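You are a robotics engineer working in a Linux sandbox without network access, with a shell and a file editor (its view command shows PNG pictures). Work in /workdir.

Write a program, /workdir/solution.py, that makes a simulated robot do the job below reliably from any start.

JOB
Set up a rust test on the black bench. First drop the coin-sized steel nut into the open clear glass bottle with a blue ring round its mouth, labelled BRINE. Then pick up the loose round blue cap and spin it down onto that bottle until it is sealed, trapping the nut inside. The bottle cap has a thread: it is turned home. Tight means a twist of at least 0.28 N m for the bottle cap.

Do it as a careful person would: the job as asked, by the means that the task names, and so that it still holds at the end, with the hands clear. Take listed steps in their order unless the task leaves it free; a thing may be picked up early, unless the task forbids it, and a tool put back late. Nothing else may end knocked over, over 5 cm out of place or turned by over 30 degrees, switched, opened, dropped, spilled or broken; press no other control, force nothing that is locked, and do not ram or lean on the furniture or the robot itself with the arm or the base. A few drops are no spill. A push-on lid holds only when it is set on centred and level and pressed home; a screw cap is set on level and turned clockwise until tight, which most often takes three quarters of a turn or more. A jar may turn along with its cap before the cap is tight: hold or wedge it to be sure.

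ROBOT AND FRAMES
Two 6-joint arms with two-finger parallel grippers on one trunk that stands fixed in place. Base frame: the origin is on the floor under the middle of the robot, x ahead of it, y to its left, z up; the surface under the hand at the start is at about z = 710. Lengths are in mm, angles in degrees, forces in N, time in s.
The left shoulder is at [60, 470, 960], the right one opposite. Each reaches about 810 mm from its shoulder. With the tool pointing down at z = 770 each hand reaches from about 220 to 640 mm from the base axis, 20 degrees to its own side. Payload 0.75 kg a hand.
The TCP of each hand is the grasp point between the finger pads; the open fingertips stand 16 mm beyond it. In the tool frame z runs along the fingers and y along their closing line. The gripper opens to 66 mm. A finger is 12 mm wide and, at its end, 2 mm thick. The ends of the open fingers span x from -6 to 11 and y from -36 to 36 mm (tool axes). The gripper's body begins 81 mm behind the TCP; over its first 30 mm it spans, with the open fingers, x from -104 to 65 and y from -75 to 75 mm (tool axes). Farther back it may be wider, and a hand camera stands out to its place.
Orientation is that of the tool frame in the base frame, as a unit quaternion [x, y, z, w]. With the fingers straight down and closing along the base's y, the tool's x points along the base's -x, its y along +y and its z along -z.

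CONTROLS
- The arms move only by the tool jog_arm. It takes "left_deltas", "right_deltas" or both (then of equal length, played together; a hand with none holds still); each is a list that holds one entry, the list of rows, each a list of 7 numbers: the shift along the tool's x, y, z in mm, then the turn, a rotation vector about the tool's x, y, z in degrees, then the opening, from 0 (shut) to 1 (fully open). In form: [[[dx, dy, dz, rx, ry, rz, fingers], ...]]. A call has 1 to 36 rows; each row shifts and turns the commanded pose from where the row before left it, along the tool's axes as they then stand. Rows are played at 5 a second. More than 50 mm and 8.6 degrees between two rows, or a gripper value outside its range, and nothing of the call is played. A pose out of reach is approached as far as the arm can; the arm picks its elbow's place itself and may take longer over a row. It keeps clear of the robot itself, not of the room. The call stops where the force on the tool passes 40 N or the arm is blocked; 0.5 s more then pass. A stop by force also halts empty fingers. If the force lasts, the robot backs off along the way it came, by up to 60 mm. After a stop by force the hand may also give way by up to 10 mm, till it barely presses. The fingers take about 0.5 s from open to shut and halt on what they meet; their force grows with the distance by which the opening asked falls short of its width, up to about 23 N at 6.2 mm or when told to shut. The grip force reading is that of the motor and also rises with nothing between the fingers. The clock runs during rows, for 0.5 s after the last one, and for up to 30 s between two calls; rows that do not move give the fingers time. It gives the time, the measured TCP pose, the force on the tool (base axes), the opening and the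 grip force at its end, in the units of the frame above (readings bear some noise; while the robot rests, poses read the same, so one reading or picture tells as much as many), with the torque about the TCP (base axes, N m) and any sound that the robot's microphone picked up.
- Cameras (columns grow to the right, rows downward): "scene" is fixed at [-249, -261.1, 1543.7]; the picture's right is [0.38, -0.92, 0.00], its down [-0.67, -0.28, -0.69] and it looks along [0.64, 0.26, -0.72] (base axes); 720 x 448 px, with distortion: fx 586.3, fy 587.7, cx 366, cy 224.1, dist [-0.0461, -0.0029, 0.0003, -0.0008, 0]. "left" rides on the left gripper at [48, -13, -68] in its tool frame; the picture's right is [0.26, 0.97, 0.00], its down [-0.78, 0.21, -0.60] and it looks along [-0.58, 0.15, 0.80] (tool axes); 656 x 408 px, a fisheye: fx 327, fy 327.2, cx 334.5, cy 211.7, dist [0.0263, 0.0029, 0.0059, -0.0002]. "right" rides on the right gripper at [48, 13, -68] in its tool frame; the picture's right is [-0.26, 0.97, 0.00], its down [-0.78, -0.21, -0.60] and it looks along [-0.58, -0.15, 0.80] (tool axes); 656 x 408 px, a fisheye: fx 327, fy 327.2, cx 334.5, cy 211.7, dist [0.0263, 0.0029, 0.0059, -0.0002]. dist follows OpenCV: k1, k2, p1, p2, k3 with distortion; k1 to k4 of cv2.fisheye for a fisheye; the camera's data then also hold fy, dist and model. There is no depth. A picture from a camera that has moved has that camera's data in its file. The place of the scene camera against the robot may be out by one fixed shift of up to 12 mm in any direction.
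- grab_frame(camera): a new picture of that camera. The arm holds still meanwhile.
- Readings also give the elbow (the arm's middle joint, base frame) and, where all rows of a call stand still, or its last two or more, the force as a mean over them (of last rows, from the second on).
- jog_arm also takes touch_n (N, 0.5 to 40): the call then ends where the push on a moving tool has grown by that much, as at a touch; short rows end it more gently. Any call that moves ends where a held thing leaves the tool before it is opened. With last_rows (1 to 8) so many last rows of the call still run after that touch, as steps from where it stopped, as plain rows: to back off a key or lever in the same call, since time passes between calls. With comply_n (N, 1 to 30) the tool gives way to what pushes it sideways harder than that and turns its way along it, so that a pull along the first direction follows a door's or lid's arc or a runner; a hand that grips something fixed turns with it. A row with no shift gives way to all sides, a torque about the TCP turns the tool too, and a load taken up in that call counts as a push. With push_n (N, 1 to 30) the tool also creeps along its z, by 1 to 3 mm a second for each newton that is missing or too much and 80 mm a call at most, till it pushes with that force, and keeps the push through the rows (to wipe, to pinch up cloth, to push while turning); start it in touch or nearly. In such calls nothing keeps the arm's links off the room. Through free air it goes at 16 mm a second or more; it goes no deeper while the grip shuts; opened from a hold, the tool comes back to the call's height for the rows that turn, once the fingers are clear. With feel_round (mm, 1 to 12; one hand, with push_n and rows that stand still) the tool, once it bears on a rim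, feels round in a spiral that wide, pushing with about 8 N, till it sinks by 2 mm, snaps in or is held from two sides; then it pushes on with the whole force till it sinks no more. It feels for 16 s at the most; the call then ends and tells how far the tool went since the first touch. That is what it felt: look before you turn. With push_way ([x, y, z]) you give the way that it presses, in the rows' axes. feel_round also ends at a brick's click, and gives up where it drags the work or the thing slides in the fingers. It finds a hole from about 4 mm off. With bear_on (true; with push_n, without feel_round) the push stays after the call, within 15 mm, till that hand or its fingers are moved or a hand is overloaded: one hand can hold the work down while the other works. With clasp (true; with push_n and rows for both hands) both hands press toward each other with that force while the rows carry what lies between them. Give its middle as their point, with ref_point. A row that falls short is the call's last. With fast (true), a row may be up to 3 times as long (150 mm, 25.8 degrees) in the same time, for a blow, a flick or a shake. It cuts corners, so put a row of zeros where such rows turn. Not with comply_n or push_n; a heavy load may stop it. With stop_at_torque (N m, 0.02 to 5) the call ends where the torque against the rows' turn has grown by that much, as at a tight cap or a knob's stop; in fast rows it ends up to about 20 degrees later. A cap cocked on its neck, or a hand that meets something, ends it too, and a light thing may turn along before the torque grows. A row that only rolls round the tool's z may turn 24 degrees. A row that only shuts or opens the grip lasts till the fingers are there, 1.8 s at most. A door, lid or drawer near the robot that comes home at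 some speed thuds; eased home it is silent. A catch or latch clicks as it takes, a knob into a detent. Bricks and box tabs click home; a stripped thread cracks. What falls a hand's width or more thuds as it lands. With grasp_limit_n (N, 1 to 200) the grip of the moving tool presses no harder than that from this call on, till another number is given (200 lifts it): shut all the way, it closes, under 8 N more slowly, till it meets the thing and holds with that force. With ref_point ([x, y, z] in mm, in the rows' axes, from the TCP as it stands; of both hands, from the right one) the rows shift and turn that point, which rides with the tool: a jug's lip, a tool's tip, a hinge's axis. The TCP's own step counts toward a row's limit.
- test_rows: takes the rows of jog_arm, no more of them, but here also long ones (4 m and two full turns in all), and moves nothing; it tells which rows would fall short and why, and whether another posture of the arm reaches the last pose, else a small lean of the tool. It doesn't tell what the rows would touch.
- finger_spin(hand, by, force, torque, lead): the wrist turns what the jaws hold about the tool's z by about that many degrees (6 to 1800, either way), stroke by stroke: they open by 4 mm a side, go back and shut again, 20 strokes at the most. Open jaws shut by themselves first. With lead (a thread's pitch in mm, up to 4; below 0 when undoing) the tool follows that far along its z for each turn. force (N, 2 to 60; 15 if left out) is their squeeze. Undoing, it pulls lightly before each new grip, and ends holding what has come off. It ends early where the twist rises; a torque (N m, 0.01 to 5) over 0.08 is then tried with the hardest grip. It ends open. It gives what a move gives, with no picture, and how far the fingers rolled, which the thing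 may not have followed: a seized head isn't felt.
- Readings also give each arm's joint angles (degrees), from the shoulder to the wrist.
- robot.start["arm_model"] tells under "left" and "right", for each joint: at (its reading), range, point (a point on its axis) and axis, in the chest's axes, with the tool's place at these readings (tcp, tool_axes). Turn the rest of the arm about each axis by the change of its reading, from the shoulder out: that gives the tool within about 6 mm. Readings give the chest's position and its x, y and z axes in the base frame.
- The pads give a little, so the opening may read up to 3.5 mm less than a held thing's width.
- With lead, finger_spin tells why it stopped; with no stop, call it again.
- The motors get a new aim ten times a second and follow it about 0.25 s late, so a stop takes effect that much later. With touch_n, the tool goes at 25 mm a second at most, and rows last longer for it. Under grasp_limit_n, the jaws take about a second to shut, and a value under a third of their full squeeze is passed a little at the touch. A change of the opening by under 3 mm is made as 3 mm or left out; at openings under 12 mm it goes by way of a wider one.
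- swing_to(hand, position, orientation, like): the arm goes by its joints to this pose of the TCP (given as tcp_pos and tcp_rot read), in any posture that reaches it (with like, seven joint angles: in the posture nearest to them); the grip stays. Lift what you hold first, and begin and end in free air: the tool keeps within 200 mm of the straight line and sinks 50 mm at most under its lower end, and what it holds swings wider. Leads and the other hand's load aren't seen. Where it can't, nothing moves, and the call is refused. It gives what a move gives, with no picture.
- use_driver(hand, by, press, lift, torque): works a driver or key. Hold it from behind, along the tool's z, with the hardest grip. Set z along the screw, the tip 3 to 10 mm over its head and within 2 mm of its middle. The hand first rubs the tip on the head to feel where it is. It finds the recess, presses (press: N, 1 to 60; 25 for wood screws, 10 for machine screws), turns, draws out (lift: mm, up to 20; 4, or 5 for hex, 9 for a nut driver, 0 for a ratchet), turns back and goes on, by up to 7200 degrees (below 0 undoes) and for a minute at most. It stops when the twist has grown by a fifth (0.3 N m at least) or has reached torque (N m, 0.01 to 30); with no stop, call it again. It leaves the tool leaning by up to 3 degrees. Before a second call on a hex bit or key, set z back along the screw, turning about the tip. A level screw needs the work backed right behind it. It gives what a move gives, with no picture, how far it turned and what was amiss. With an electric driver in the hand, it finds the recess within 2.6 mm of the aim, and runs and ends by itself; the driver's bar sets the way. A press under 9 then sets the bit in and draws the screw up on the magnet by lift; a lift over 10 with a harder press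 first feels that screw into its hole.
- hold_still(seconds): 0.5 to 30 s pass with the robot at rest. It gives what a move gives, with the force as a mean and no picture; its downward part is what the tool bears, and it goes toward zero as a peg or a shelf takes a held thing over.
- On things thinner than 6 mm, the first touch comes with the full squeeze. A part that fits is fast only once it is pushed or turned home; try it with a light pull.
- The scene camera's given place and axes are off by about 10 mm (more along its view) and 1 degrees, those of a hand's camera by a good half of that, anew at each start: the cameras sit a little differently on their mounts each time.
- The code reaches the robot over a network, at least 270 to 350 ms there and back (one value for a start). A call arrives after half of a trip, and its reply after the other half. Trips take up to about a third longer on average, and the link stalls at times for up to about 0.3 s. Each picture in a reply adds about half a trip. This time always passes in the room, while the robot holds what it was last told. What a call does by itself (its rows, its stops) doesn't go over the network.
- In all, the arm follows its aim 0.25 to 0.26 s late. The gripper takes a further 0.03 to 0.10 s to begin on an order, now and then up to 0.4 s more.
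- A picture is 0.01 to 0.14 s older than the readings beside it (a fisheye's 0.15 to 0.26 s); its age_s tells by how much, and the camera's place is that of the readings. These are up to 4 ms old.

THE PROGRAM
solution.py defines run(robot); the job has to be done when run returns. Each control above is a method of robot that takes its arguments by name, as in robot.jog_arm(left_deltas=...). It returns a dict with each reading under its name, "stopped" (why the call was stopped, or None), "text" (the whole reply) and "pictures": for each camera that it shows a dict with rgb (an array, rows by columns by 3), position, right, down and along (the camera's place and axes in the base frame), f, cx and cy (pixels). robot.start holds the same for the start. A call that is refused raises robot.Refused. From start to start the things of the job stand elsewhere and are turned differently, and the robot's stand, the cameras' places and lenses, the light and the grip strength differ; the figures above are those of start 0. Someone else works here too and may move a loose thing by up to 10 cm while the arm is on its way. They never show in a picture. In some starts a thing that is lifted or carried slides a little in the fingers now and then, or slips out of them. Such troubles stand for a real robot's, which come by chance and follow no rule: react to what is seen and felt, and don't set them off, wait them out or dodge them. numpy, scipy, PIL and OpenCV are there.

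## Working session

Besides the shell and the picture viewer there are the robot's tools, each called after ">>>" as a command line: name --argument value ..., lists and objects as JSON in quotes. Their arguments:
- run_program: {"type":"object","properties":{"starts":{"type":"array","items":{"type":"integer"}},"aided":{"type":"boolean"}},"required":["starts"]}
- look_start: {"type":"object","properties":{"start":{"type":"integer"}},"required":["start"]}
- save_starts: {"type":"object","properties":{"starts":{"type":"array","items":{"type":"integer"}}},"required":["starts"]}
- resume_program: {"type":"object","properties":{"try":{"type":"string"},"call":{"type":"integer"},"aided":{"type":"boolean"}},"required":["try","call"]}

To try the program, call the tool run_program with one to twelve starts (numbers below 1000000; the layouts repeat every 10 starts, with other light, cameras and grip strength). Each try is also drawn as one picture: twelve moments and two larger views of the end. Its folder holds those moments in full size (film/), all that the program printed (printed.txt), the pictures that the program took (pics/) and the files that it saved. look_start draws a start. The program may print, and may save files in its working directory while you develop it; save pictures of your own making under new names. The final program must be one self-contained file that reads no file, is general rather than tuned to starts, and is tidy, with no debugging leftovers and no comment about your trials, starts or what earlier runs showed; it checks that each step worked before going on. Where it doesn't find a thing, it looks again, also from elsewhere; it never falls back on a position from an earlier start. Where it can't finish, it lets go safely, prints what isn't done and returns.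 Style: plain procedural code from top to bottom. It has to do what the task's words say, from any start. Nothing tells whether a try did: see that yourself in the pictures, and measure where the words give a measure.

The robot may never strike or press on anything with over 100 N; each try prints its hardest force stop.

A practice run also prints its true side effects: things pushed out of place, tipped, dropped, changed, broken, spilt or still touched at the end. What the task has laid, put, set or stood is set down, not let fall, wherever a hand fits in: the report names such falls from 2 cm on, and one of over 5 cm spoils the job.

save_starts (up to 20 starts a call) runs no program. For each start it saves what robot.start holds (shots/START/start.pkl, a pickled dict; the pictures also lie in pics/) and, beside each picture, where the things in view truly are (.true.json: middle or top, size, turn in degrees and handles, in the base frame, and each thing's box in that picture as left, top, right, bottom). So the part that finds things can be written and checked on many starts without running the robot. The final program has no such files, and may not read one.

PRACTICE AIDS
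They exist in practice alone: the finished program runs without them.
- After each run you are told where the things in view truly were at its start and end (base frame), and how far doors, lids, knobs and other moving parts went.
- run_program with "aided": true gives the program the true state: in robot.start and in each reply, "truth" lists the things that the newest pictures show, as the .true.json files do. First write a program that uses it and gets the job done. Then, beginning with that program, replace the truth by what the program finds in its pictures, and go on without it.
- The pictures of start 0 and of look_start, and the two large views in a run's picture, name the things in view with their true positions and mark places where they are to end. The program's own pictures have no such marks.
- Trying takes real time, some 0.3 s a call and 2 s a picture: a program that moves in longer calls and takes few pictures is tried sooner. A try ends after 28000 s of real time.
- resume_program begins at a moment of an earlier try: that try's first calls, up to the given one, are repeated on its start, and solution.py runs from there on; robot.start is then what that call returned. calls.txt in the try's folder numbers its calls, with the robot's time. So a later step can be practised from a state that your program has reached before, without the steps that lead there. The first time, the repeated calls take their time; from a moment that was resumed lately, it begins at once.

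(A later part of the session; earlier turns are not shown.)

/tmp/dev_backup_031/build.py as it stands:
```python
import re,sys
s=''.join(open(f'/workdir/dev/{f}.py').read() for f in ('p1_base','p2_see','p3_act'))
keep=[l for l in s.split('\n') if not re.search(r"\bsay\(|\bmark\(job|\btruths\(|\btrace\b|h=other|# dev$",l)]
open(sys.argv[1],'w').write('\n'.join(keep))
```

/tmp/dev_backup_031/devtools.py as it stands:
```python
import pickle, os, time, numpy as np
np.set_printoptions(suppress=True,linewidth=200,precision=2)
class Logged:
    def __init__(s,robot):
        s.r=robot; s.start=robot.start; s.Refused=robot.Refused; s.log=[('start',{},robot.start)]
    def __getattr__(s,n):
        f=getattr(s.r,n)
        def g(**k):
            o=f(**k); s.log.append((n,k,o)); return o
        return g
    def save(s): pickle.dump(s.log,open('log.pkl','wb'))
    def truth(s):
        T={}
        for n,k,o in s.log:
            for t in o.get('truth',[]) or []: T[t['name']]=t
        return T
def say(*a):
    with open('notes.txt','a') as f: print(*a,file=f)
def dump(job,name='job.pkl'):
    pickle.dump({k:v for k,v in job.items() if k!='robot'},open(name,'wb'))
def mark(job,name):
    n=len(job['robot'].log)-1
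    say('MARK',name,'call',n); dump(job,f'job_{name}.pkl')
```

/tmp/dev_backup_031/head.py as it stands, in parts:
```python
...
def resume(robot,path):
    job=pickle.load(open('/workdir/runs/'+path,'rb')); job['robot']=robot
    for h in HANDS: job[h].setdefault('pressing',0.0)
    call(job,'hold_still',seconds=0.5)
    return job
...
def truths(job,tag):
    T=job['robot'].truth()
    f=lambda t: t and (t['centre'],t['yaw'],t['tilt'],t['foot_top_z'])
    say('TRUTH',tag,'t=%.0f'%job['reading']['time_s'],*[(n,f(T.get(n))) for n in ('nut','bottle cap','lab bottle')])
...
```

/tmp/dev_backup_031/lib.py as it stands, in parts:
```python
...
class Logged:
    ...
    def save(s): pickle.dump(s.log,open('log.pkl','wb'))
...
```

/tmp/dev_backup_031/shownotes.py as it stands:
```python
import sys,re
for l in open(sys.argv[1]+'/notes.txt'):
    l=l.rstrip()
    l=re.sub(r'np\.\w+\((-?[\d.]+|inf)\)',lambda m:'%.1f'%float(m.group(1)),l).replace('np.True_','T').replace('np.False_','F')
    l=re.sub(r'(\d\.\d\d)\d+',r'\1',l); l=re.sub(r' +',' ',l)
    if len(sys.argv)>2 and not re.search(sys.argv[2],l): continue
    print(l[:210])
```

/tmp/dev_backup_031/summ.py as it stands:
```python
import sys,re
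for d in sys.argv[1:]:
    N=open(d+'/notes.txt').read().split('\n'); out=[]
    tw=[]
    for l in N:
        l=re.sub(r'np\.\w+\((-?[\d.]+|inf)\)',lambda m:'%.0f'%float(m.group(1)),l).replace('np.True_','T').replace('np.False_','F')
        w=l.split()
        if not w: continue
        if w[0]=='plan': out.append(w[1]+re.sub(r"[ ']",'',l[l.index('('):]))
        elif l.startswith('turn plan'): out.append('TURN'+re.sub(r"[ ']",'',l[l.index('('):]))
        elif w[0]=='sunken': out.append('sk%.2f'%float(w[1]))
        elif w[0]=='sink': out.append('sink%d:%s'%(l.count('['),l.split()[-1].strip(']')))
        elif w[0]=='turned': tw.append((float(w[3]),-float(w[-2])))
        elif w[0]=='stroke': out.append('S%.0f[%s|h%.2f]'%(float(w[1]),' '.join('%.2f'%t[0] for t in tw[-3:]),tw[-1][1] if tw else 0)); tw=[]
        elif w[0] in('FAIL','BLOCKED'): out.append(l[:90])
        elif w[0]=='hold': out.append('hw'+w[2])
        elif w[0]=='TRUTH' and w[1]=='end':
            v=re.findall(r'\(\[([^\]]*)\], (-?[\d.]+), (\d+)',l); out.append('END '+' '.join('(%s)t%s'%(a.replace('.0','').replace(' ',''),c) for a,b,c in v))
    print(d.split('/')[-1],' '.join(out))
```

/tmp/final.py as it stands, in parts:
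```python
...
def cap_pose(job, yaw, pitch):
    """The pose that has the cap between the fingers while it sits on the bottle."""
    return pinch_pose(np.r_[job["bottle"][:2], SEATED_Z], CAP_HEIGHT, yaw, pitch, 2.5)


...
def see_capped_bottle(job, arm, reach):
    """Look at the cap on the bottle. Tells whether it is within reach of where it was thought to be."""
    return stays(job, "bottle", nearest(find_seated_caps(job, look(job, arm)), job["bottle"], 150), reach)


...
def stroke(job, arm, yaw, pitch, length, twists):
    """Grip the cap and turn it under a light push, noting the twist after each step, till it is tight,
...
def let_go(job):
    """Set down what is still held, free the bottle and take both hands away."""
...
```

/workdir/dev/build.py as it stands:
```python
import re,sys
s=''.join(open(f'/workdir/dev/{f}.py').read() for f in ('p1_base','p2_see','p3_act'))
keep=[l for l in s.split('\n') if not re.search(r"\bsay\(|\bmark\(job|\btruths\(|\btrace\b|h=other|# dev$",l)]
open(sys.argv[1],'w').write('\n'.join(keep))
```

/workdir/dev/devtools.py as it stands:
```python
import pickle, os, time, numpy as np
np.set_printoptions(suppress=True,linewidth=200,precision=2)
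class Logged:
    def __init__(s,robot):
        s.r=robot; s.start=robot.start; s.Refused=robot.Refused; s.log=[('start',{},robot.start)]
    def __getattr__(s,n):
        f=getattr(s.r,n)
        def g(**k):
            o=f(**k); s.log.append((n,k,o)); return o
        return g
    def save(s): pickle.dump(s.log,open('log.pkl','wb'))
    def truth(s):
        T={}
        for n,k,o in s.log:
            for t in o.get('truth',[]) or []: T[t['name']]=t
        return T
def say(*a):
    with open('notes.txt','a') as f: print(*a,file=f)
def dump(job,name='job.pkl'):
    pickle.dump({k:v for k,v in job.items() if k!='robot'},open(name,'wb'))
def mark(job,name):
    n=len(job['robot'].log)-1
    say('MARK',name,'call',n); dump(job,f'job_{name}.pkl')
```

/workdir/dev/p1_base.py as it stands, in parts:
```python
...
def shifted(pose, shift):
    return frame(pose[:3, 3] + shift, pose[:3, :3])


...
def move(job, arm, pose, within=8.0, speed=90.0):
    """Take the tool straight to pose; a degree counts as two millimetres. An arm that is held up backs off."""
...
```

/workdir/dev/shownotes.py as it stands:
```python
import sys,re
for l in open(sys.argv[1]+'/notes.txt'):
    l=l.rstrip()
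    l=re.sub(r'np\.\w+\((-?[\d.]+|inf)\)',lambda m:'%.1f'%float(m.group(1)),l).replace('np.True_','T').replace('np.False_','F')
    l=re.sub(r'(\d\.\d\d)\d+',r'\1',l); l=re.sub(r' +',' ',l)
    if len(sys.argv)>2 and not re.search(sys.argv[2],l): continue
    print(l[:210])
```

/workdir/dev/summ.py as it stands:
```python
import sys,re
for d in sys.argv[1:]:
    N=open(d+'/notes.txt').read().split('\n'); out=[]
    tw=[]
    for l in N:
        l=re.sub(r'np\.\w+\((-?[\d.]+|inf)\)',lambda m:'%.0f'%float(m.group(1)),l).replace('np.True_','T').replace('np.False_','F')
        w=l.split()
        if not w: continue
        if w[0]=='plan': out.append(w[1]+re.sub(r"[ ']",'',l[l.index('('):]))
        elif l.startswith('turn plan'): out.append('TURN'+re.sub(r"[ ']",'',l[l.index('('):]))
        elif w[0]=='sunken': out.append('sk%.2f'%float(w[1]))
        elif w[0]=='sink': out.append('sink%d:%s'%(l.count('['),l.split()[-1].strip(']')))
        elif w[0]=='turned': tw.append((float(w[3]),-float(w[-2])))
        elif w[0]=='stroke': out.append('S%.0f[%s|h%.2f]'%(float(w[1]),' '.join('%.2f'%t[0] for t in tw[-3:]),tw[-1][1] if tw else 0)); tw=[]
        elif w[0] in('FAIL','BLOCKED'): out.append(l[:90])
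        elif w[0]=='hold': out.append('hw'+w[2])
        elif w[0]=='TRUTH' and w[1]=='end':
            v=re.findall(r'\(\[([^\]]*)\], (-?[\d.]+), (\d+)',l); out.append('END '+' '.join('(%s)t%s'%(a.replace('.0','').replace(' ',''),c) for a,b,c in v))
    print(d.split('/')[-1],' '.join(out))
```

>>> run_program --starts '[106,25,12,19,24,17]' --aided true

```text
start 106: the program ran to its end; ended at 628 s after 283 calls; force stops 0; side effects: none; picture: runs/035_start106/film.png
truly, at the start (base frame, mm): nut middle [450.0, -185.0, 714.0], turned 142.0 degrees; lab bottle middle [432.0, 16.0, 780.0], turned 75.0 degrees; bottle cap middle [350.0, 120.0, 718.0], turned -90.0 degrees; marker pen middle [521.0, 147.0, 719.0], turned -176.0 degrees; marker cap middle [526.0, 96.0, 718.0], turned -176.0 degrees
truly, at the end (base frame, mm): lab bottle middle [428.0, 19.0, 780.0], turned 53.0 degrees; bottle cap middle [428.0, 19.0, 846.0], turned 34.0 degrees; medium lab beaker middle [560.0, 360.0, 757.0], turned -80.0 degrees; pad of report forms middle [540.0, -340.0, 714.0], turned -85.0 degrees; marker pen middle [521.0, 147.0, 719.0], turned -176.0 degrees; petri dish middle [550.0, -190.0, 717.0], turned -90.0 degrees; small lab beaker middle [611.0, 271.0, 748.0], turned -120.0 degrees; marker cap middle [526.0, 96.0, 718.0], turned -176.0 degrees; aluminium strip middle [520.0, 504.0, 711.0], turned -90.0 degrees; second strip end middle [551.0, 469.0, 711.0], turned to 0.0 degrees (shut 0.0, open 90.0); stirrer plate heat dial middle [623.0, 145.0, 760.0], turned to 270.0 degrees (shut 270.0, open 0.0); conical flask middle [580.0, -70.0, 782.0], turned -90.0 degrees; third strip end middle [588.0, 457.0, 711.0], turned to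 0.0 degrees (shut 0.0, open 90.0); aluminium strip middle [551.0, 519.0, 711.0], turned -90.0 degrees
truly, parts that move: second strip end turns from 0 (shut) to 90 (open) degrees: 0 at the start, 0 to 0 on the way, 0 at the end; stirrer plate heat dial turns from 270 (shut) to 0 (open) degrees: 270 at the start, 270 to 270 on the way, 270 at the end; third strip end turns from 0 (shut) to 90 (open) degrees: 0 at the start, 0 to 0 on the way, 0 at the end; stirrer plate stir dial turns from 0 (shut) to 180 (open) degrees: 0 at the start, 0 to 0 on the way, 0 at the end; first strip end turns from 0 (shut) to 90 (open) degrees: 0 at the start, 0 to 0 on the way, 0 at the end; lab balance tare button slides from 0 (shut) to 2 (open) mm: -0 at the start, -0 to -0 on the way, -0 at the end; lab balance side door slides from 0 (shut) to 108 (open) mm: 0 at the start, 0 to 0 on the way, 0 at the end
Done: the nut is in the bottle and the cap is tight, at a twist of 0.60 N m as read.

start 25: the program ran to its end; ended at 1019 s after 443 calls; force stops 0; side effects: none; picture: runs/035_start25/film.png
truly, at the start (base frame, mm): nut middle [412.0, -125.0, 714.0], turned -175.0 degrees; lab bottle middle [430.0, -10.0, 780.0], turned 106.0 degrees; bottle cap middle [300.0, 170.0, 718.0], turned -90.0 degrees; marker cap middle [476.0, 146.0, 718.0], turned -176.0 degrees; conical flask middle [530.0, -20.0, 782.0], turned -90.0 degrees; marker pen middle [471.0, 197.0, 719.0], turned -176.0 degrees; petri dish middle [500.0, -140.0, 717.0], turned -90.0 degrees; stirrer plate stir dial middle [573.0, 105.0, 760.0], turned to 0.0 degrees (shut 0.0, open 180.0); stirrer plate heat dial middle [573.0, 195.0, 760.0], turned to 270.0 degrees (shut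 270.0, open 0.0); pad of report forms middle [490.0, -290.0, 714.0], turned -85.0 degrees; small lab beaker middle [561.0, 321.0, 748.0], turned -120.0 degrees; medium lab beaker middle [510.0, 410.0, 757.0], turned -80.0 degrees; measuring cylinder middle [700.0, -40.0, 835.0], turned -90.0 degrees; lab balance tare button middle [641.0, -300.0, 771.0], slid to -0.0 (shut 0.0, open 2.0)
truly, at the end (base frame, mm): lab bottle middle [430.0, -10.0, 780.0], turned 109.0 degrees; marker pen middle [471.0, 197.0, 719.0], turned -176.0 degrees; medium lab beaker middle [510.0, 410.0, 757.0], turned -80.0 degrees; pad of report forms middle [490.0, -290.0, 714.0], turned -85.0 degrees; bottle cap middle [430.0, -10.0, 846.0], turned 63.0 degrees; small lab beaker middle [561.0, 321.0, 748.0], turned -120.0 degrees; marker cap middle [476.0, 146.0, 718.0], turned -176.0 degrees; stirrer plate heat dial middle [573.0, 195.0, 760.0], turned to 270.0 degrees (shut 270.0, open 0.0); petri dish middle [500.0, -140.0, 717.0], turned -90.0 degrees; first strip end middle [470.0, 504.0, 711.0], turned to 0.0 degrees (shut 0.0, open 90.0); blue bottle cap middle [660.0, 450.0, 878.0], turned -90.0 degrees; lab balance tare button middle [641.0, -300.0, 771.0], slid to -0.0 (shut 0.0, open 2.0); stirrer plate stir dial middle [573.0, 105.0, 760.0], turned to 0.0 degrees (shut 0.0, open 180.0); conical flask middle [530.0, -20.0, 782.0], turned -90.0 degrees
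truly, parts that move: stirrer plate stir dial turns from 0 (shut) to 180 (open) degrees: 0 at the start, 0 to 0 on the way, 0 at the end; stirrer plate heat dial turns from 270 (shut) to 0 (open) degrees: 270 at the start, 270 to 270 on the way, 270 at the end; lab balance tare button slides from 0 (shut) to 2 (open) mm: -0 at the start, -0 to -0 on the way, -0 at the end; first strip end turns from 0 (shut) to 90 (open) degrees: 0 at the start, 0 to 0 on the way, 0 at the end; second strip end turns from 0 (shut) to 90 (open) degrees: 0 at the start, 0 to 0 on the way, 0 at the end; third strip end turns from 0 (shut) to 90 (open) degrees: 0 at the start, 0 to 0 on the way, 0 at the end; lab balance side door slides from 0 (shut) to 108 (open) mm: 0 at the start, 0 to 0 on the way, 0 at the end; fourth strip end turns from 0 (shut) to 90 (open) degrees: 0 at the start, 0 to 0 on the way, 0 at the end
Done: the nut is in the bottle and the cap is tight, at a twist of 0.61 N m as read.

start 12: the program ran to its end; ended at 618 s after 291 calls; force stops 0; side effects: none; picture: runs/035_start12/film.png
truly, at the start (base frame, mm): nut middle [476.0, -195.0, 714.0], turned -100.0 degrees; lab bottle middle [323.0, -117.0, 780.0], turned 156.0 degrees; bottle cap middle [350.0, 70.0, 718.0], turned -90.0 degrees; marker cap middle [526.0, 46.0, 718.0], turned -176.0 degrees; marker pen middle [521.0, 97.0, 719.0], turned -176.0 degrees; petri dish middle [550.0, -240.0, 717.0], turned -90.0 degrees; conical flask middle [580.0, -120.0, 782.0], turned -90.0 degrees; stirrer plate stir dial middle [623.0, 5.0, 760.0], turned to 0.0 degrees (shut 0.0, open 180.0); stirrer plate heat dial middle [623.0, 95.0, 760.0], turned to 270.0 degrees (shut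 270.0, open 0.0); pad of report forms middle [540.0, -390.0, 714.0], turned -85.0 degrees; small lab beaker middle [611.0, 221.0, 748.0], turned -120.0 degrees; medium lab beaker middle [560.0, 310.0, 757.0], turned -80.0 degrees
truly, at the end (base frame, mm): lab bottle middle [318.0, -118.0, 780.0], turned 156.0 degrees; bottle cap middle [318.0, -118.0, 846.0], turned 19.0 degrees; medium lab beaker middle [560.0, 310.0, 757.0], turned -80.0 degrees; first strip end middle [520.0, 404.0, 711.0], turned to 0.0 degrees (shut 0.0, open 90.0); pad of report forms middle [540.0, -390.0, 714.0], turned -85.0 degrees; petri dish middle [550.0, -240.0, 717.0], turned -90.0 degrees; aluminium strip middle [520.0, 454.0, 711.0], turned -90.0 degrees; second strip end middle [551.0, 419.0, 711.0], turned to 0.0 degrees (shut 0.0, open 90.0); marker pen middle [521.0, 97.0, 719.0], turned -176.0 degrees; small lab beaker middle [611.0, 221.0, 748.0], turned -120.0 degrees; aluminium strip middle [551.0, 469.0, 711.0], turned -90.0 degrees; conical flask middle [580.0, -120.0, 782.0], turned -90.0 degrees; third strip end middle [588.0, 407.0, 711.0], turned to 0.0 degrees (shut 0.0, open 90.0); spent specimen piece middle [515.0, 525.0, 711.0], turned -180.0 degrees; blue bottle cap middle [710.0, 350.0, 878.0], turned -90.0 degrees; aluminium strip middle [588.0, 457.0, 711.0], turned -90.0 degrees
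truly, parts that move: stirrer plate stir dial turns from 0 (shut) to 180 (open) degrees: 0 at the start, 0 to 0 on the way, 0 at the end; stirrer plate heat dial turns from 270 (shut) to 0 (open) degrees: 270 at the start, 270 to 270 on the way, 270 at the end; first strip end turns from 0 (shut) to 90 (open) degrees: 0 at the start, 0 to 0 on the way, 0 at the end; second strip end turns from 0 (shut) to 90 (open) degrees: 0 at the start, 0 to 0 on the way, 0 at the end; third strip end turns from 0 (shut) to 90 (open) degrees: 0 at the start, 0 to 0 on the way, 0 at the end; fourth strip end turns from 0 (shut) to 90 (open) degrees: 0 at the start, 0 to 0 on the way, 0 at the end; lab balance tare button slides from 0 (shut) to 2 (open) mm: -0 at the start, -0 to -0 on the way, -0 at the end; green buffer plunger slides from 0 (shut) to 19 (open) mm: -0 at the start, -0 to -0 on the way, -0 at the end
Done: the nut is in the bottle and the cap is tight, at a twist of 0.56 N m as read.

start 19: the program ran to its end; ended at 577 s after 268 calls; force stops 0; side effects: none; picture: runs/035_start19/film.png
truly, at the start (base frame, mm): nut middle [265.0, -170.0, 714.0], turned 62.0 degrees; lab bottle middle [398.0, -75.0, 780.0], turned 15.0 degrees; bottle cap middle [300.0, 170.0, 718.0], turned -90.0 degrees; conical flask middle [530.0, -20.0, 782.0], turned -90.0 degrees; marker cap middle [476.0, 146.0, 718.0], turned -176.0 degrees; marker pen middle [471.0, 197.0, 719.0], turned -176.0 degrees; stirrer plate stir dial middle [573.0, 105.0, 760.0], turned to 0.0 degrees (shut 0.0, open 180.0); stirrer plate heat dial middle [573.0, 195.0, 760.0], turned to 270.0 degrees (shut 270.0, open 0.0)
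truly, at the end (base frame, mm): lab bottle middle [395.0, -76.0, 780.0], turned 7.0 degrees; bottle cap middle [395.0, -76.0, 846.0], turned 90.0 degrees; marker pen middle [471.0, 197.0, 719.0], turned -176.0 degrees; medium lab beaker middle [510.0, 410.0, 757.0], turned -80.0 degrees; pad of report forms middle [490.0, -290.0, 714.0], turned -85.0 degrees; small lab beaker middle [561.0, 321.0, 748.0], turned -120.0 degrees; marker cap middle [476.0, 146.0, 718.0], turned -176.0 degrees; petri dish middle [500.0, -140.0, 717.0], turned -90.0 degrees; stirrer plate stir dial middle [573.0, 105.0, 760.0], turned to 0.0 degrees (shut 0.0, open 180.0); lab balance tare button middle [641.0, -300.0, 771.0], slid to -0.0 (shut 0.0, open 2.0)
truly, parts that move: stirrer plate stir dial turns from 0 (shut) to 180 (open) degrees: 0 at the start, 0 to 0 on the way, 0 at the end; stirrer plate heat dial turns from 270 (shut) to 0 (open) degrees: 270 at the start, 270 to 270 on the way, 270 at the end; first strip end turns from 0 (shut) to 90 (open) degrees: 0 at the start, 0 to 0 on the way, 0 at the end; second strip end turns from 0 (shut) to 90 (open) degrees: 0 at the start, 0 to 0 on the way, 0 at the end; lab balance tare button slides from 0 (shut) to 2 (open) mm: -0 at the start, -0 to -0 on the way, -0 at the end; third strip end turns from 0 (shut) to 90 (open) degrees: 0 at the start, 0 to 0 on the way, 0 at the end; lab balance side door slides from 0 (shut) to 108 (open) mm: 0 at the start, 0 to 0 on the way, 0 at the end
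Done: the nut is in the bottle and the cap is tight, at a twist of 0.56 N m as read.

start 24: the program ran to its end; ended at 618 s after 293 calls; force stops 0; side effects: none; picture: runs/035_start24/film.png
truly, at the start (base frame, mm): nut middle [427.0, -74.0, 714.0], turned -165.0 degrees; lab bottle middle [291.0, -2.0, 780.0], turned 120.0 degrees; bottle cap middle [300.0, 120.0, 718.0], turned -90.0 degrees; conical flask middle [530.0, -70.0, 782.0], turned -90.0 degrees; marker pen middle [471.0, 147.0, 719.0], turned -176.0 degrees; marker cap middle [476.0, 96.0, 718.0], turned -176.0 degrees; stirrer plate heat dial middle [573.0, 145.0, 760.0], turned to 270.0 degrees (shut 270.0, open 0.0); petri dish middle [500.0, -190.0, 717.0], turned -90.0 degrees; medium lab beaker middle [510.0, 360.0, 757.0], turned -80.0 degrees; small lab beaker middle [561.0, 271.0, 748.0], turned -120.0 degrees; stirrer plate stir dial middle [573.0, 55.0, 760.0], turned to 0.0 degrees (shut 0.0, open 180.0)
truly, at the end (base frame, mm): lab bottle middle [289.0, 1.0, 780.0], turned 115.0 degrees; bottle cap middle [289.0, 1.0, 846.0], turned -78.0 degrees; medium lab beaker middle [510.0, 360.0, 757.0], turned -80.0 degrees; pad of report forms middle [490.0, -340.0, 714.0], turned -85.0 degrees; marker pen middle [471.0, 147.0, 719.0], turned -176.0 degrees; small lab beaker middle [561.0, 271.0, 748.0], turned -120.0 degrees; first strip end middle [470.0, 454.0, 711.0], turned to 0.0 degrees (shut 0.0, open 90.0); petri dish middle [500.0, -190.0, 717.0], turned -90.0 degrees; marker cap middle [476.0, 96.0, 718.0], turned -176.0 degrees; second strip end middle [501.0, 469.0, 711.0], turned to 0.0 degrees (shut 0.0, open 90.0); stirrer plate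 heat dial middle [573.0, 145.0, 760.0], turned to 270.0 degrees (shut 270.0, open 0.0); aluminium strip middle [470.0, 504.0, 711.0], turned -90.0 degrees; third strip end middle [538.0, 457.0, 711.0], turned to 0.0 degrees (shut 0.0, open 90.0); conical flask middle [530.0, -70.0, 782.0], turned -90.0 degrees; aluminium strip middle [501.0, 519.0, 711.0], turned -90.0 degrees; lab balance tare button middle [641.0, -350.0, 771.0], slid to -0.0 (shut 0.0, open 2.0)
truly, parts that move: stirrer plate heat dial turns from 270 (shut) to 0 (open) degrees: 270 at the start, 270 to 270 on the way, 270 at the end; stirrer plate stir dial turns from 0 (shut) to 180 (open) degrees: 0 at the start, 0 to 0 on the way, 0 at the end; first strip end turns from 0 (shut) to 90 (open) degrees: 0 at the start, 0 to 0 on the way, 0 at the end; second strip end turns from 0 (shut) to 90 (open) degrees: 0 at the start, 0 to 0 on the way, 0 at the end; third strip end turns from 0 (shut) to 90 (open) degrees: 0 at the start, 0 to 0 on the way, 0 at the end; fourth strip end turns from 0 (shut) to 90 (open) degrees: 0 at the start, 0 to 0 on the way, 0 at the end; lab balance tare button slides from 0 (shut) to 2 (open) mm: -0 at the start, -0 to -0 on the way, -0 at the end; lab balance side door slides from 0 (shut) to 108 (open) mm: 0 at the start, 0 to 0 on the way, 0 at the end
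Done: the nut is in the bottle and the cap is tight, at a twist of 0.60 N m as read.

start 17: the program ran to its end; ended at 622 s after 286 calls; force stops 0; side effects: none; picture: runs/035_start17/film.png
truly, at the start (base frame, mm): nut middle [339.0, -185.0, 714.0], turned 46.0 degrees; lab bottle middle [352.0, -87.0, 780.0], turned 145.0 degrees; bottle cap middle [300.0, 120.0, 718.0], turned -90.0 degrees; marker cap middle [476.0, 96.0, 718.0], turned -176.0 degrees; petri dish middle [500.0, -190.0, 717.0], turned -90.0 degrees; pad of report forms middle [490.0, -340.0, 714.0], turned -85.0 degrees; conical flask middle [530.0, -70.0, 782.0], turned -90.0 degrees; marker pen middle [471.0, 147.0, 719.0], turned -176.0 degrees; stirrer plate stir dial middle [573.0, 55.0, 760.0], turned to 0.0 degrees (shut 0.0, open 180.0); stirrer plate heat dial middle [573.0, 145.0, 760.0], turned to 270.0 degrees (shut 270.0, open 0.0); lab balance tare button middle [641.0, -350.0, 771.0], slid to -0.0 (shut 0.0, open 2.0); small lab beaker middle [561.0, 271.0, 748.0], turned -120.0 degrees; lab balance side door middle [760.0, -392.0, 902.0], slid to 0.0 (shut 0.0, open 108.0); measuring cylinder middle [700.0, -90.0, 835.0], turned -90.0 degrees; balance pan middle [761.0, -290.0, 803.0], turned -90.0 degrees; medium lab beaker middle [510.0, 360.0, 757.0], turned -80.0 degrees
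truly, at the end (base frame, mm): lab bottle middle [352.0, -90.0, 780.0], turned 148.0 degrees; bottle cap middle [352.0, -90.0, 846.0], turned 4.0 degrees; medium lab beaker middle [510.0, 360.0, 757.0], turned -80.0 degrees; pad of report forms middle [490.0, -340.0, 714.0], turned -85.0 degrees; marker pen middle [471.0, 147.0, 719.0], turned -176.0 degrees; small lab beaker middle [561.0, 271.0, 748.0], turned -120.0 degrees; petri dish middle [500.0, -190.0, 717.0], turned -90.0 degrees; first strip end middle [470.0, 454.0, 711.0], turned to 0.0 degrees (shut 0.0, open 90.0); blue bottle cap middle [660.0, 400.0, 878.0], turned -90.0 degrees; second strip end middle [501.0, 469.0, 711.0], turned to 0.0 degrees (shut 0.0, open 90.0); marker cap middle [476.0, 96.0, 718.0], turned -176.0 degrees; aluminium strip middle [470.0, 504.0, 711.0], turned -90.0 degrees; stirrer plate heat dial middle [573.0, 145.0, 760.0], turned to 270.0 degrees (shut 270.0, open 0.0); conical flask middle [530.0, -70.0, 782.0], turned -90.0 degrees; third strip end middle [538.0, 457.0, 711.0], turned to 0.0 degrees (shut 0.0, open 90.0); lab balance tare button middle [641.0, -350.0, 771.0], slid to -0.0 (shut 0.0, open 2.0)
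truly, parts that move: stirrer plate stir dial turns from 0 (shut) to 180 (open) degrees: 0 at the start, 0 to 0 on the way, 0 at the end; stirrer plate heat dial turns from 270 (shut) to 0 (open) degrees: 270 at the start, 270 to 270 on the way, 270 at the end; lab balance tare button slides from 0 (shut) to 2 (open) mm: -0 at the start, -0 to -0 on the way, -0 at the end; lab balance side door slides from 0 (shut) to 108 (open) mm: 0 at the start, 0 to 0 on the way, 0 at the end; first strip end turns from 0 (shut) to 90 (open) degrees: 0 at the start, 0 to 0 on the way, 0 at the end; second strip end turns from 0 (shut) to 90 (open) degrees: 0 at the start, 0 to 0 on the way, 0 at the end; third strip end turns from 0 (shut) to 90 (open) degrees: 0 at the start, 0 to 0 on the way, 0 at the end
Done: the nut is in the bottle and the cap is tight, at a twist of 0.64 N m as read.
```

```bash
cd /workdir && python3 dev/summ.py runs/035_*; for d in runs/035_*; do python3 dev/shownotes.py $d 'sink' | sed "s|^|${d#runs/}|"; done
```

```text
035_start106 nut(22,right,142,12,T) sk0.80 cap(19,left,-70,-14,T) sink7:-10.8 TURN(28,left,-20,-14,80,63) hw60.5 S119[0.09 0.15 0.12|h0.11] S197[0.10 0.14 0.16|h0.16] S276[0.09 0.48 0.60|h0.37] END (442,23,718)t0 (428,19,846)t0 (428,19,780)t0
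035_start12 nut(43,right,200,36,T) sk0.53 sk0.71 cap(26,right,70,-20,T) sink5:-10.1 TURN(6,right,-170,0,280,-96) hw60.9 S265[0.06 0.27 0.56|h0.28] END (332,-106,718)t180 (318,-118,846)t0 (318,-118,780)t0
035_start17 nut(16,right,286,24,T) sk0.83 cap(34,right,80,-26,T) sink8:-8.1 TURN(5,right,-170,0,280,-72) hw61.1 S277[0.51 0.39 0.64|h0.47] END (353,-80,718)t0 (352,-90,846)t0 (352,-90,780)t0
035_start19 nut(9,right,-7,12,T) sk0.86 cap(44,left,-120,-32,T) sink5:-11.2 TURN(5,right,-170,0,280,-68) hw62.6 S269[0.14 0.37 0.56|h0.30] END (396,-75,718)t0 (395,-76,846)t0 (395,-76,780)t0
035_start24 nut(17,right,195,12,T) sk0.86 cap(10,left,50,0,T) sink3:-9.9 TURN(6,right,-160,0,280,-93) hw61.2 S266[0.43 0.53 0.60|h0.28] END (289,3,718)t0 (289,1,846)t0 (289,1,780)t0
035_start25 nut(37,right,183,24,T) nut(369,right,298,36,T) sk0.36 sk0.44 sk0.53 cap(30,left,-80,-20,T) sink7:-9.8 TURN(37,right,110,-26,80,-52) hw62.1 S120[0.04 0.13 0.14|h0.12] S200[0.05 0.12 0.15|h0.08] S269[0.33 0.52 0.61|h0.39] END (449,0,722)t90 (430,-10,846)t0 (430,-10,780)t0
035_start106 sink [0.2 0.3 2.4] [-1.9 -0.7 -1.1] [ 1.1 -1.1 0.1] [ 0.2 -0.3 -1.8] [ 0.2 -0.3 -2.1] [-0.1 1.4 -5.4] [ -1.1 -1. -10.8]
035_start12 sink [0.4 0. 2. ] [-0.9 -0.9 0.1] [ 0.9 0.6 -2.8] [-0.5 -0.1 -6.9] [ -1.1 0. -10.1]
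035_start17 sink [ 0. -0.6 0.3] [ 0.8 1.5 -0.4] [ 1.1 1.6 -0.5] [ 1.2 1.4 -0.4] [ 0.4 0.6 -0.5] [-1.8 -0.6 -0.6] [ -2.5 -4.8 -10. ] [ 2.3 1.4 -8.1]
035_start19 sink [-0.1 -0.1 1. ] [ 1.6 -1. 1.6] [ 2. 0.3 -1.6] [-0. 1.4 -5.7] [ -0.7 0.5 -11.2]
035_start24 sink [-0.8 1.4 0.2] [-0.9 -0.9 -4. ] [ 0.1 0.3 -9.9]
035_start25 sink [0.4 0. 2.7] [-0.1 -0.2 2.4] [-0.2 -1.3 2.3] [-0.3 -0.7 -0.9] [ 0.1 -0.8 -0.9] [-0.8 2.5 -8.7] [ 0.1 -0.6 -9.8]
```

```bash
cd /workdir && cat > dev/t36.py <<'EOF'
import sys,pickle,re
for d in sys.argv[1:]:
    L=pickle.load(open(d+'/log.pkl','rb'))
    M={l.split()[1]:int(l.split()[3]) for l in open(d+'/notes.txt') if l.startswith('MARK')}
    out=[];last=None
    for i,(n,k,o) in enumerate(L):
        T={t['name']:t for t in o.get('truth',[]) or []}
        if 'lab bottle' in T and n in('grab_frame','start'):
            b=T['lab bottle']; v=(int(b['centre'][0]),int(b['centre'][1]),int(b['yaw']))
            if v!=last: out.append('%d:%d,%d/%d'%(i,*v))
            last=v
    print(d[5:],{k:M[k] for k in('over','on','held') if k in M},*out)
EOF
python3 dev/t36.py runs/035_* runs/029_* runs/025_* runs/033_*; python3 dev/shownotes.py runs/035_start106 'started|bring|TRUTH on'
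```

```text
035_start106 {'over': 168, 'on': 184, 'held': 213} 0:432,16/75 184:430,19/58 213:430,18/57 233:429,18/57 252:429,18/56 279:428,19/53
035_start12 {'over': 198, 'on': 218, 'held': 243} 0:323,-117/156 218:321,-118/154 287:318,-118/156
035_start17 {'over': 179, 'on': 210, 'held': 239} 0:352,-87/145 210:353,-91/144 239:353,-90/144 282:352,-90/148
035_start19 {'over': 177, 'on': 199, 'held': 223} 0:398,-75/15 199:396,-76/8 264:395,-76/7
035_start24 {'over': 182, 'on': 211, 'held': 238} 0:291,-2/120 211:290,0/115 289:289,1/115
035_start25 {'over': 304, 'on': 338, 'held': 361} 0:430,-10/106 154:430,-10/107 338:431,-10/108 381:430,-10/108 439:430,-10/109
029_start10 {'over': 190, 'on': 220, 'held': 248} 0:279,-83/129 220:279,-83/128 292:277,-83/127
029_start11 {'over': 186, 'on': 207, 'held': 229} 0:257,-18/13 207:258,-17/8 274:257,-18/7
029_start12 {'over': 184, 'on': 213, 'held': 238} 0:323,-117/156 213:322,-117/155 285:318,-118/156
029_start17 {'over': 180, 'on': 216, 'held': 250} 0:352,-87/145 216:356,-86/129 291:356,-85/128
029_start18 {'over': 182, 'on': 214, 'held': 236} 0:340,6/95 214:340,7/90 277:339,7/90
029_start19 {'over': 188, 'on': 217, 'held': 247} 0:398,-75/15 217:397,-76/2 229:398,-76/2 247:397,-75/2 294:396,-75/2
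029_start20 {'over': 166, 'on': 191, 'held': 222} 0:279,-83/129 191:272,-90/117 222:273,-90/117 262:272,-89/119
029_start21 {'over': 162, 'on': 186, 'held': 213} 0:257,-18/13 186:257,-17/13 257:255,-18/7
025_start13 {'over': 200, 'on': 230, 'held': 253} 0:414,62/-101 230:412,62/-101 294:411,62/-103
025_start14 {'over': 181, 'on': 212, 'held': 234} 0:291,-2/120 212:292,-1/119 275:291,-1/116
025_start15 {'over': 167, 'on': 190, 'held': 219} 0:430,-10/106 190:430,-10/104 299:429,-10/107
025_start16 {'over': 193, 'on': 219, 'held': 248} 0:432,16/75 219:424,13/78 248:423,13/78 289:423,13/79 319:421,12/79
025_start24 {'over': 182, 'on': 210, 'held': 237} 0:291,-2/120 210:292,0/119 279:292,0/117
025_start25 {'over': 236, 'on': 264, 'held': 306} 0:430,-10/106 151:430,-10/107 221:430,-10/106 264:431,-9/99 326:430,-9/99 348:430,-8/99 383:429,-9/99
033_start106 {'over': 197, 'on': 221, 'held': 244} 0:432,16/75 221:442,25/75 267:442,24/75 287:441,24/75 318:441,24/77
 bring False [ 1.28 0.34 -1.59] [-0.28 -1.47 0. ] [426.6 19.16 834.75 0. 0. 20.54 1.33] [427.62 21.25 889.36]
 bring True [ 1.64 0.57 -1.7 ] [-0.54 -1.07 -0. ] [426.61 19.25 834.75 0. 0. 20.55 1.33] [426.8 19.62 868.7 ]
 started [425.83 21.2 854.71] [2.7, -1.5, -1.7]
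TRUTH on t=391 ('nut', ([444.0, 25.0, 718.0], 44.0, 0, [714.0, 722.0])) ('bottle cap', ([430.0, 19.0, 848.0], -83.0, 0, [840.0, 856.0])) ('lab bottle', ([430.0, 19.0, 780.0], 58.0, 0, [710.0, 850.0]))
```

```bash
cd /workdir && grep -n grab_frame runs/035_start106/calls.txt | sed -n 34,42p | tr '\n' ';'; cat > solution.py <<'EOF'
exec(open('/workdir/dev/head.py').read())
def run(robot):
    robot=Logged(robot)
    job=resume(robot,'035_start106/job_on.pkl')
    arm=job['left']; tw=[0.0]
    for k in range(5):
        t=stroke(job,arm,-20,-14,80,[0.0])
        move(job,arm,shifted(cap_pose(job,-20,-14),UP*35),within=5)
        see_capped_bottle(job,arm,15); truths(job,k)
    let_go(job); robot.grab_frame(camera='scene'); truths(job,'end'); robot.save()
EOF
```

```text
141:141 312.0 s grab_frame;153:153 331.4 s grab_frame;156:156 335.7 s grab_frame;161:161 348.4 s grab_frame;168:168 359.2 s grab_frame;184:184 391.6 s grab_frame;193:193 424.6 s grab_frame;198:198 433.4 s grab_frame;205:205 444.2 s grab_frame;
```

>>> resume_program --try "035_start106" --call 184 --aided true

```text
start 106: the program ran to its end; ended at 613 s after 99 calls; force stops 0; side effects: none; picture: runs/036_start106/film.png
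truly, at the start (base frame, mm): nut middle [450.0, -185.0, 714.0], turned 142.0 degrees; lab bottle middle [432.0, 16.0, 780.0], turned 75.0 degrees; bottle cap middle [350.0, 120.0, 718.0], turned -90.0 degrees; marker pen middle [521.0, 147.0, 719.0], turned -176.0 degrees; marker cap middle [526.0, 96.0, 718.0], turned -176.0 degrees
truly, at the end (base frame, mm): lab bottle middle [418.0, 13.0, 780.0], turned -119.0 degrees; bottle cap middle [418.0, 13.0, 846.0], turned -122.0 degrees; medium lab beaker middle [560.0, 360.0, 757.0], turned -80.0 degrees; pad of report forms middle [540.0, -340.0, 714.0], turned -85.0 degrees; marker pen middle [521.0, 147.0, 719.0], turned -176.0 degrees; first strip end middle [520.0, 454.0, 711.0], turned to 0.0 degrees (shut 0.0, open 90.0); petri dish middle [550.0, -190.0, 717.0], turned -90.0 degrees; small lab beaker middle [611.0, 271.0, 748.0], turned -120.0 degrees; marker cap middle [526.0, 96.0, 718.0], turned -176.0 degrees; aluminium strip middle [520.0, 504.0, 711.0], turned -90.0 degrees; second strip end middle [551.0, 469.0, 711.0], turned to 0.0 degrees (shut 0.0, open 90.0); stirrer plate heat dial middle [623.0, 145.0, 760.0], turned to 270.0 degrees (shut 270.0, open 0.0); blue bottle cap middle [710.0, 400.0, 878.0], turned -90.0 degrees; third strip end middle [588.0, 457.0, 711.0], turned to 0.0 degrees (shut 0.0, open 90.0); conical flask middle [580.0, -70.0, 782.0], turned -90.0 degrees; aluminium strip middle [551.0, 519.0, 711.0], turned -90.0 degrees
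truly, parts that move: second strip end turns from 0 (shut) to 90 (open) degrees: 0 at the start, 0 to 0 on the way, 0 at the end; stirrer plate heat dial turns from 270 (shut) to 0 (open) degrees: 270 at the start, 270 to 270 on the way, 270 at the end; third strip end turns from 0 (shut) to 90 (open) degrees: 0 at the start, 0 to 0 on the way, 0 at the end; stirrer plate stir dial turns from 0 (shut) to 180 (open) degrees: 0 at the start, 0 to 0 on the way, 0 at the end; fourth strip end turns from 0 (shut) to 90 (open) degrees: 0 at the start, 0 to 0 on the way, 0 at the end; lab balance tare button slides from 0 (shut) to 2 (open) mm: -0 at the start, -0 to -0 on the way, -0 at the end; lab balance side door slides from 0 (shut) to 108 (open) mm: 0 at the start, 0 to 0 on the way, 0 at the end; first strip end turns from 0 (shut) to 90 (open) degrees: 0 at the start, 0 to 0 on the way, 0 at the end
```

```bash
cd /workdir && python3 dev/build.py /workdir/solution.py && python3 -m py_compile solution.py && diff dev/final_032.py solution.py; cp solution.py dev/final_037.py; awk 'length>120' solution.py | wc -l; grep -n -i -E "truth|say\(|mark\(|open\(|exec\(" solution.py
```

```text
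30c30
< PLAY = np.array([0.05, 0.5, 0.22, 0, 0, 0])          # half of each joint's friction band, degrees
---
> PLAY = np.array([0.08, 1.1, 0.22, 0, 0, 0])          # half of each joint's friction band, degrees
0
```

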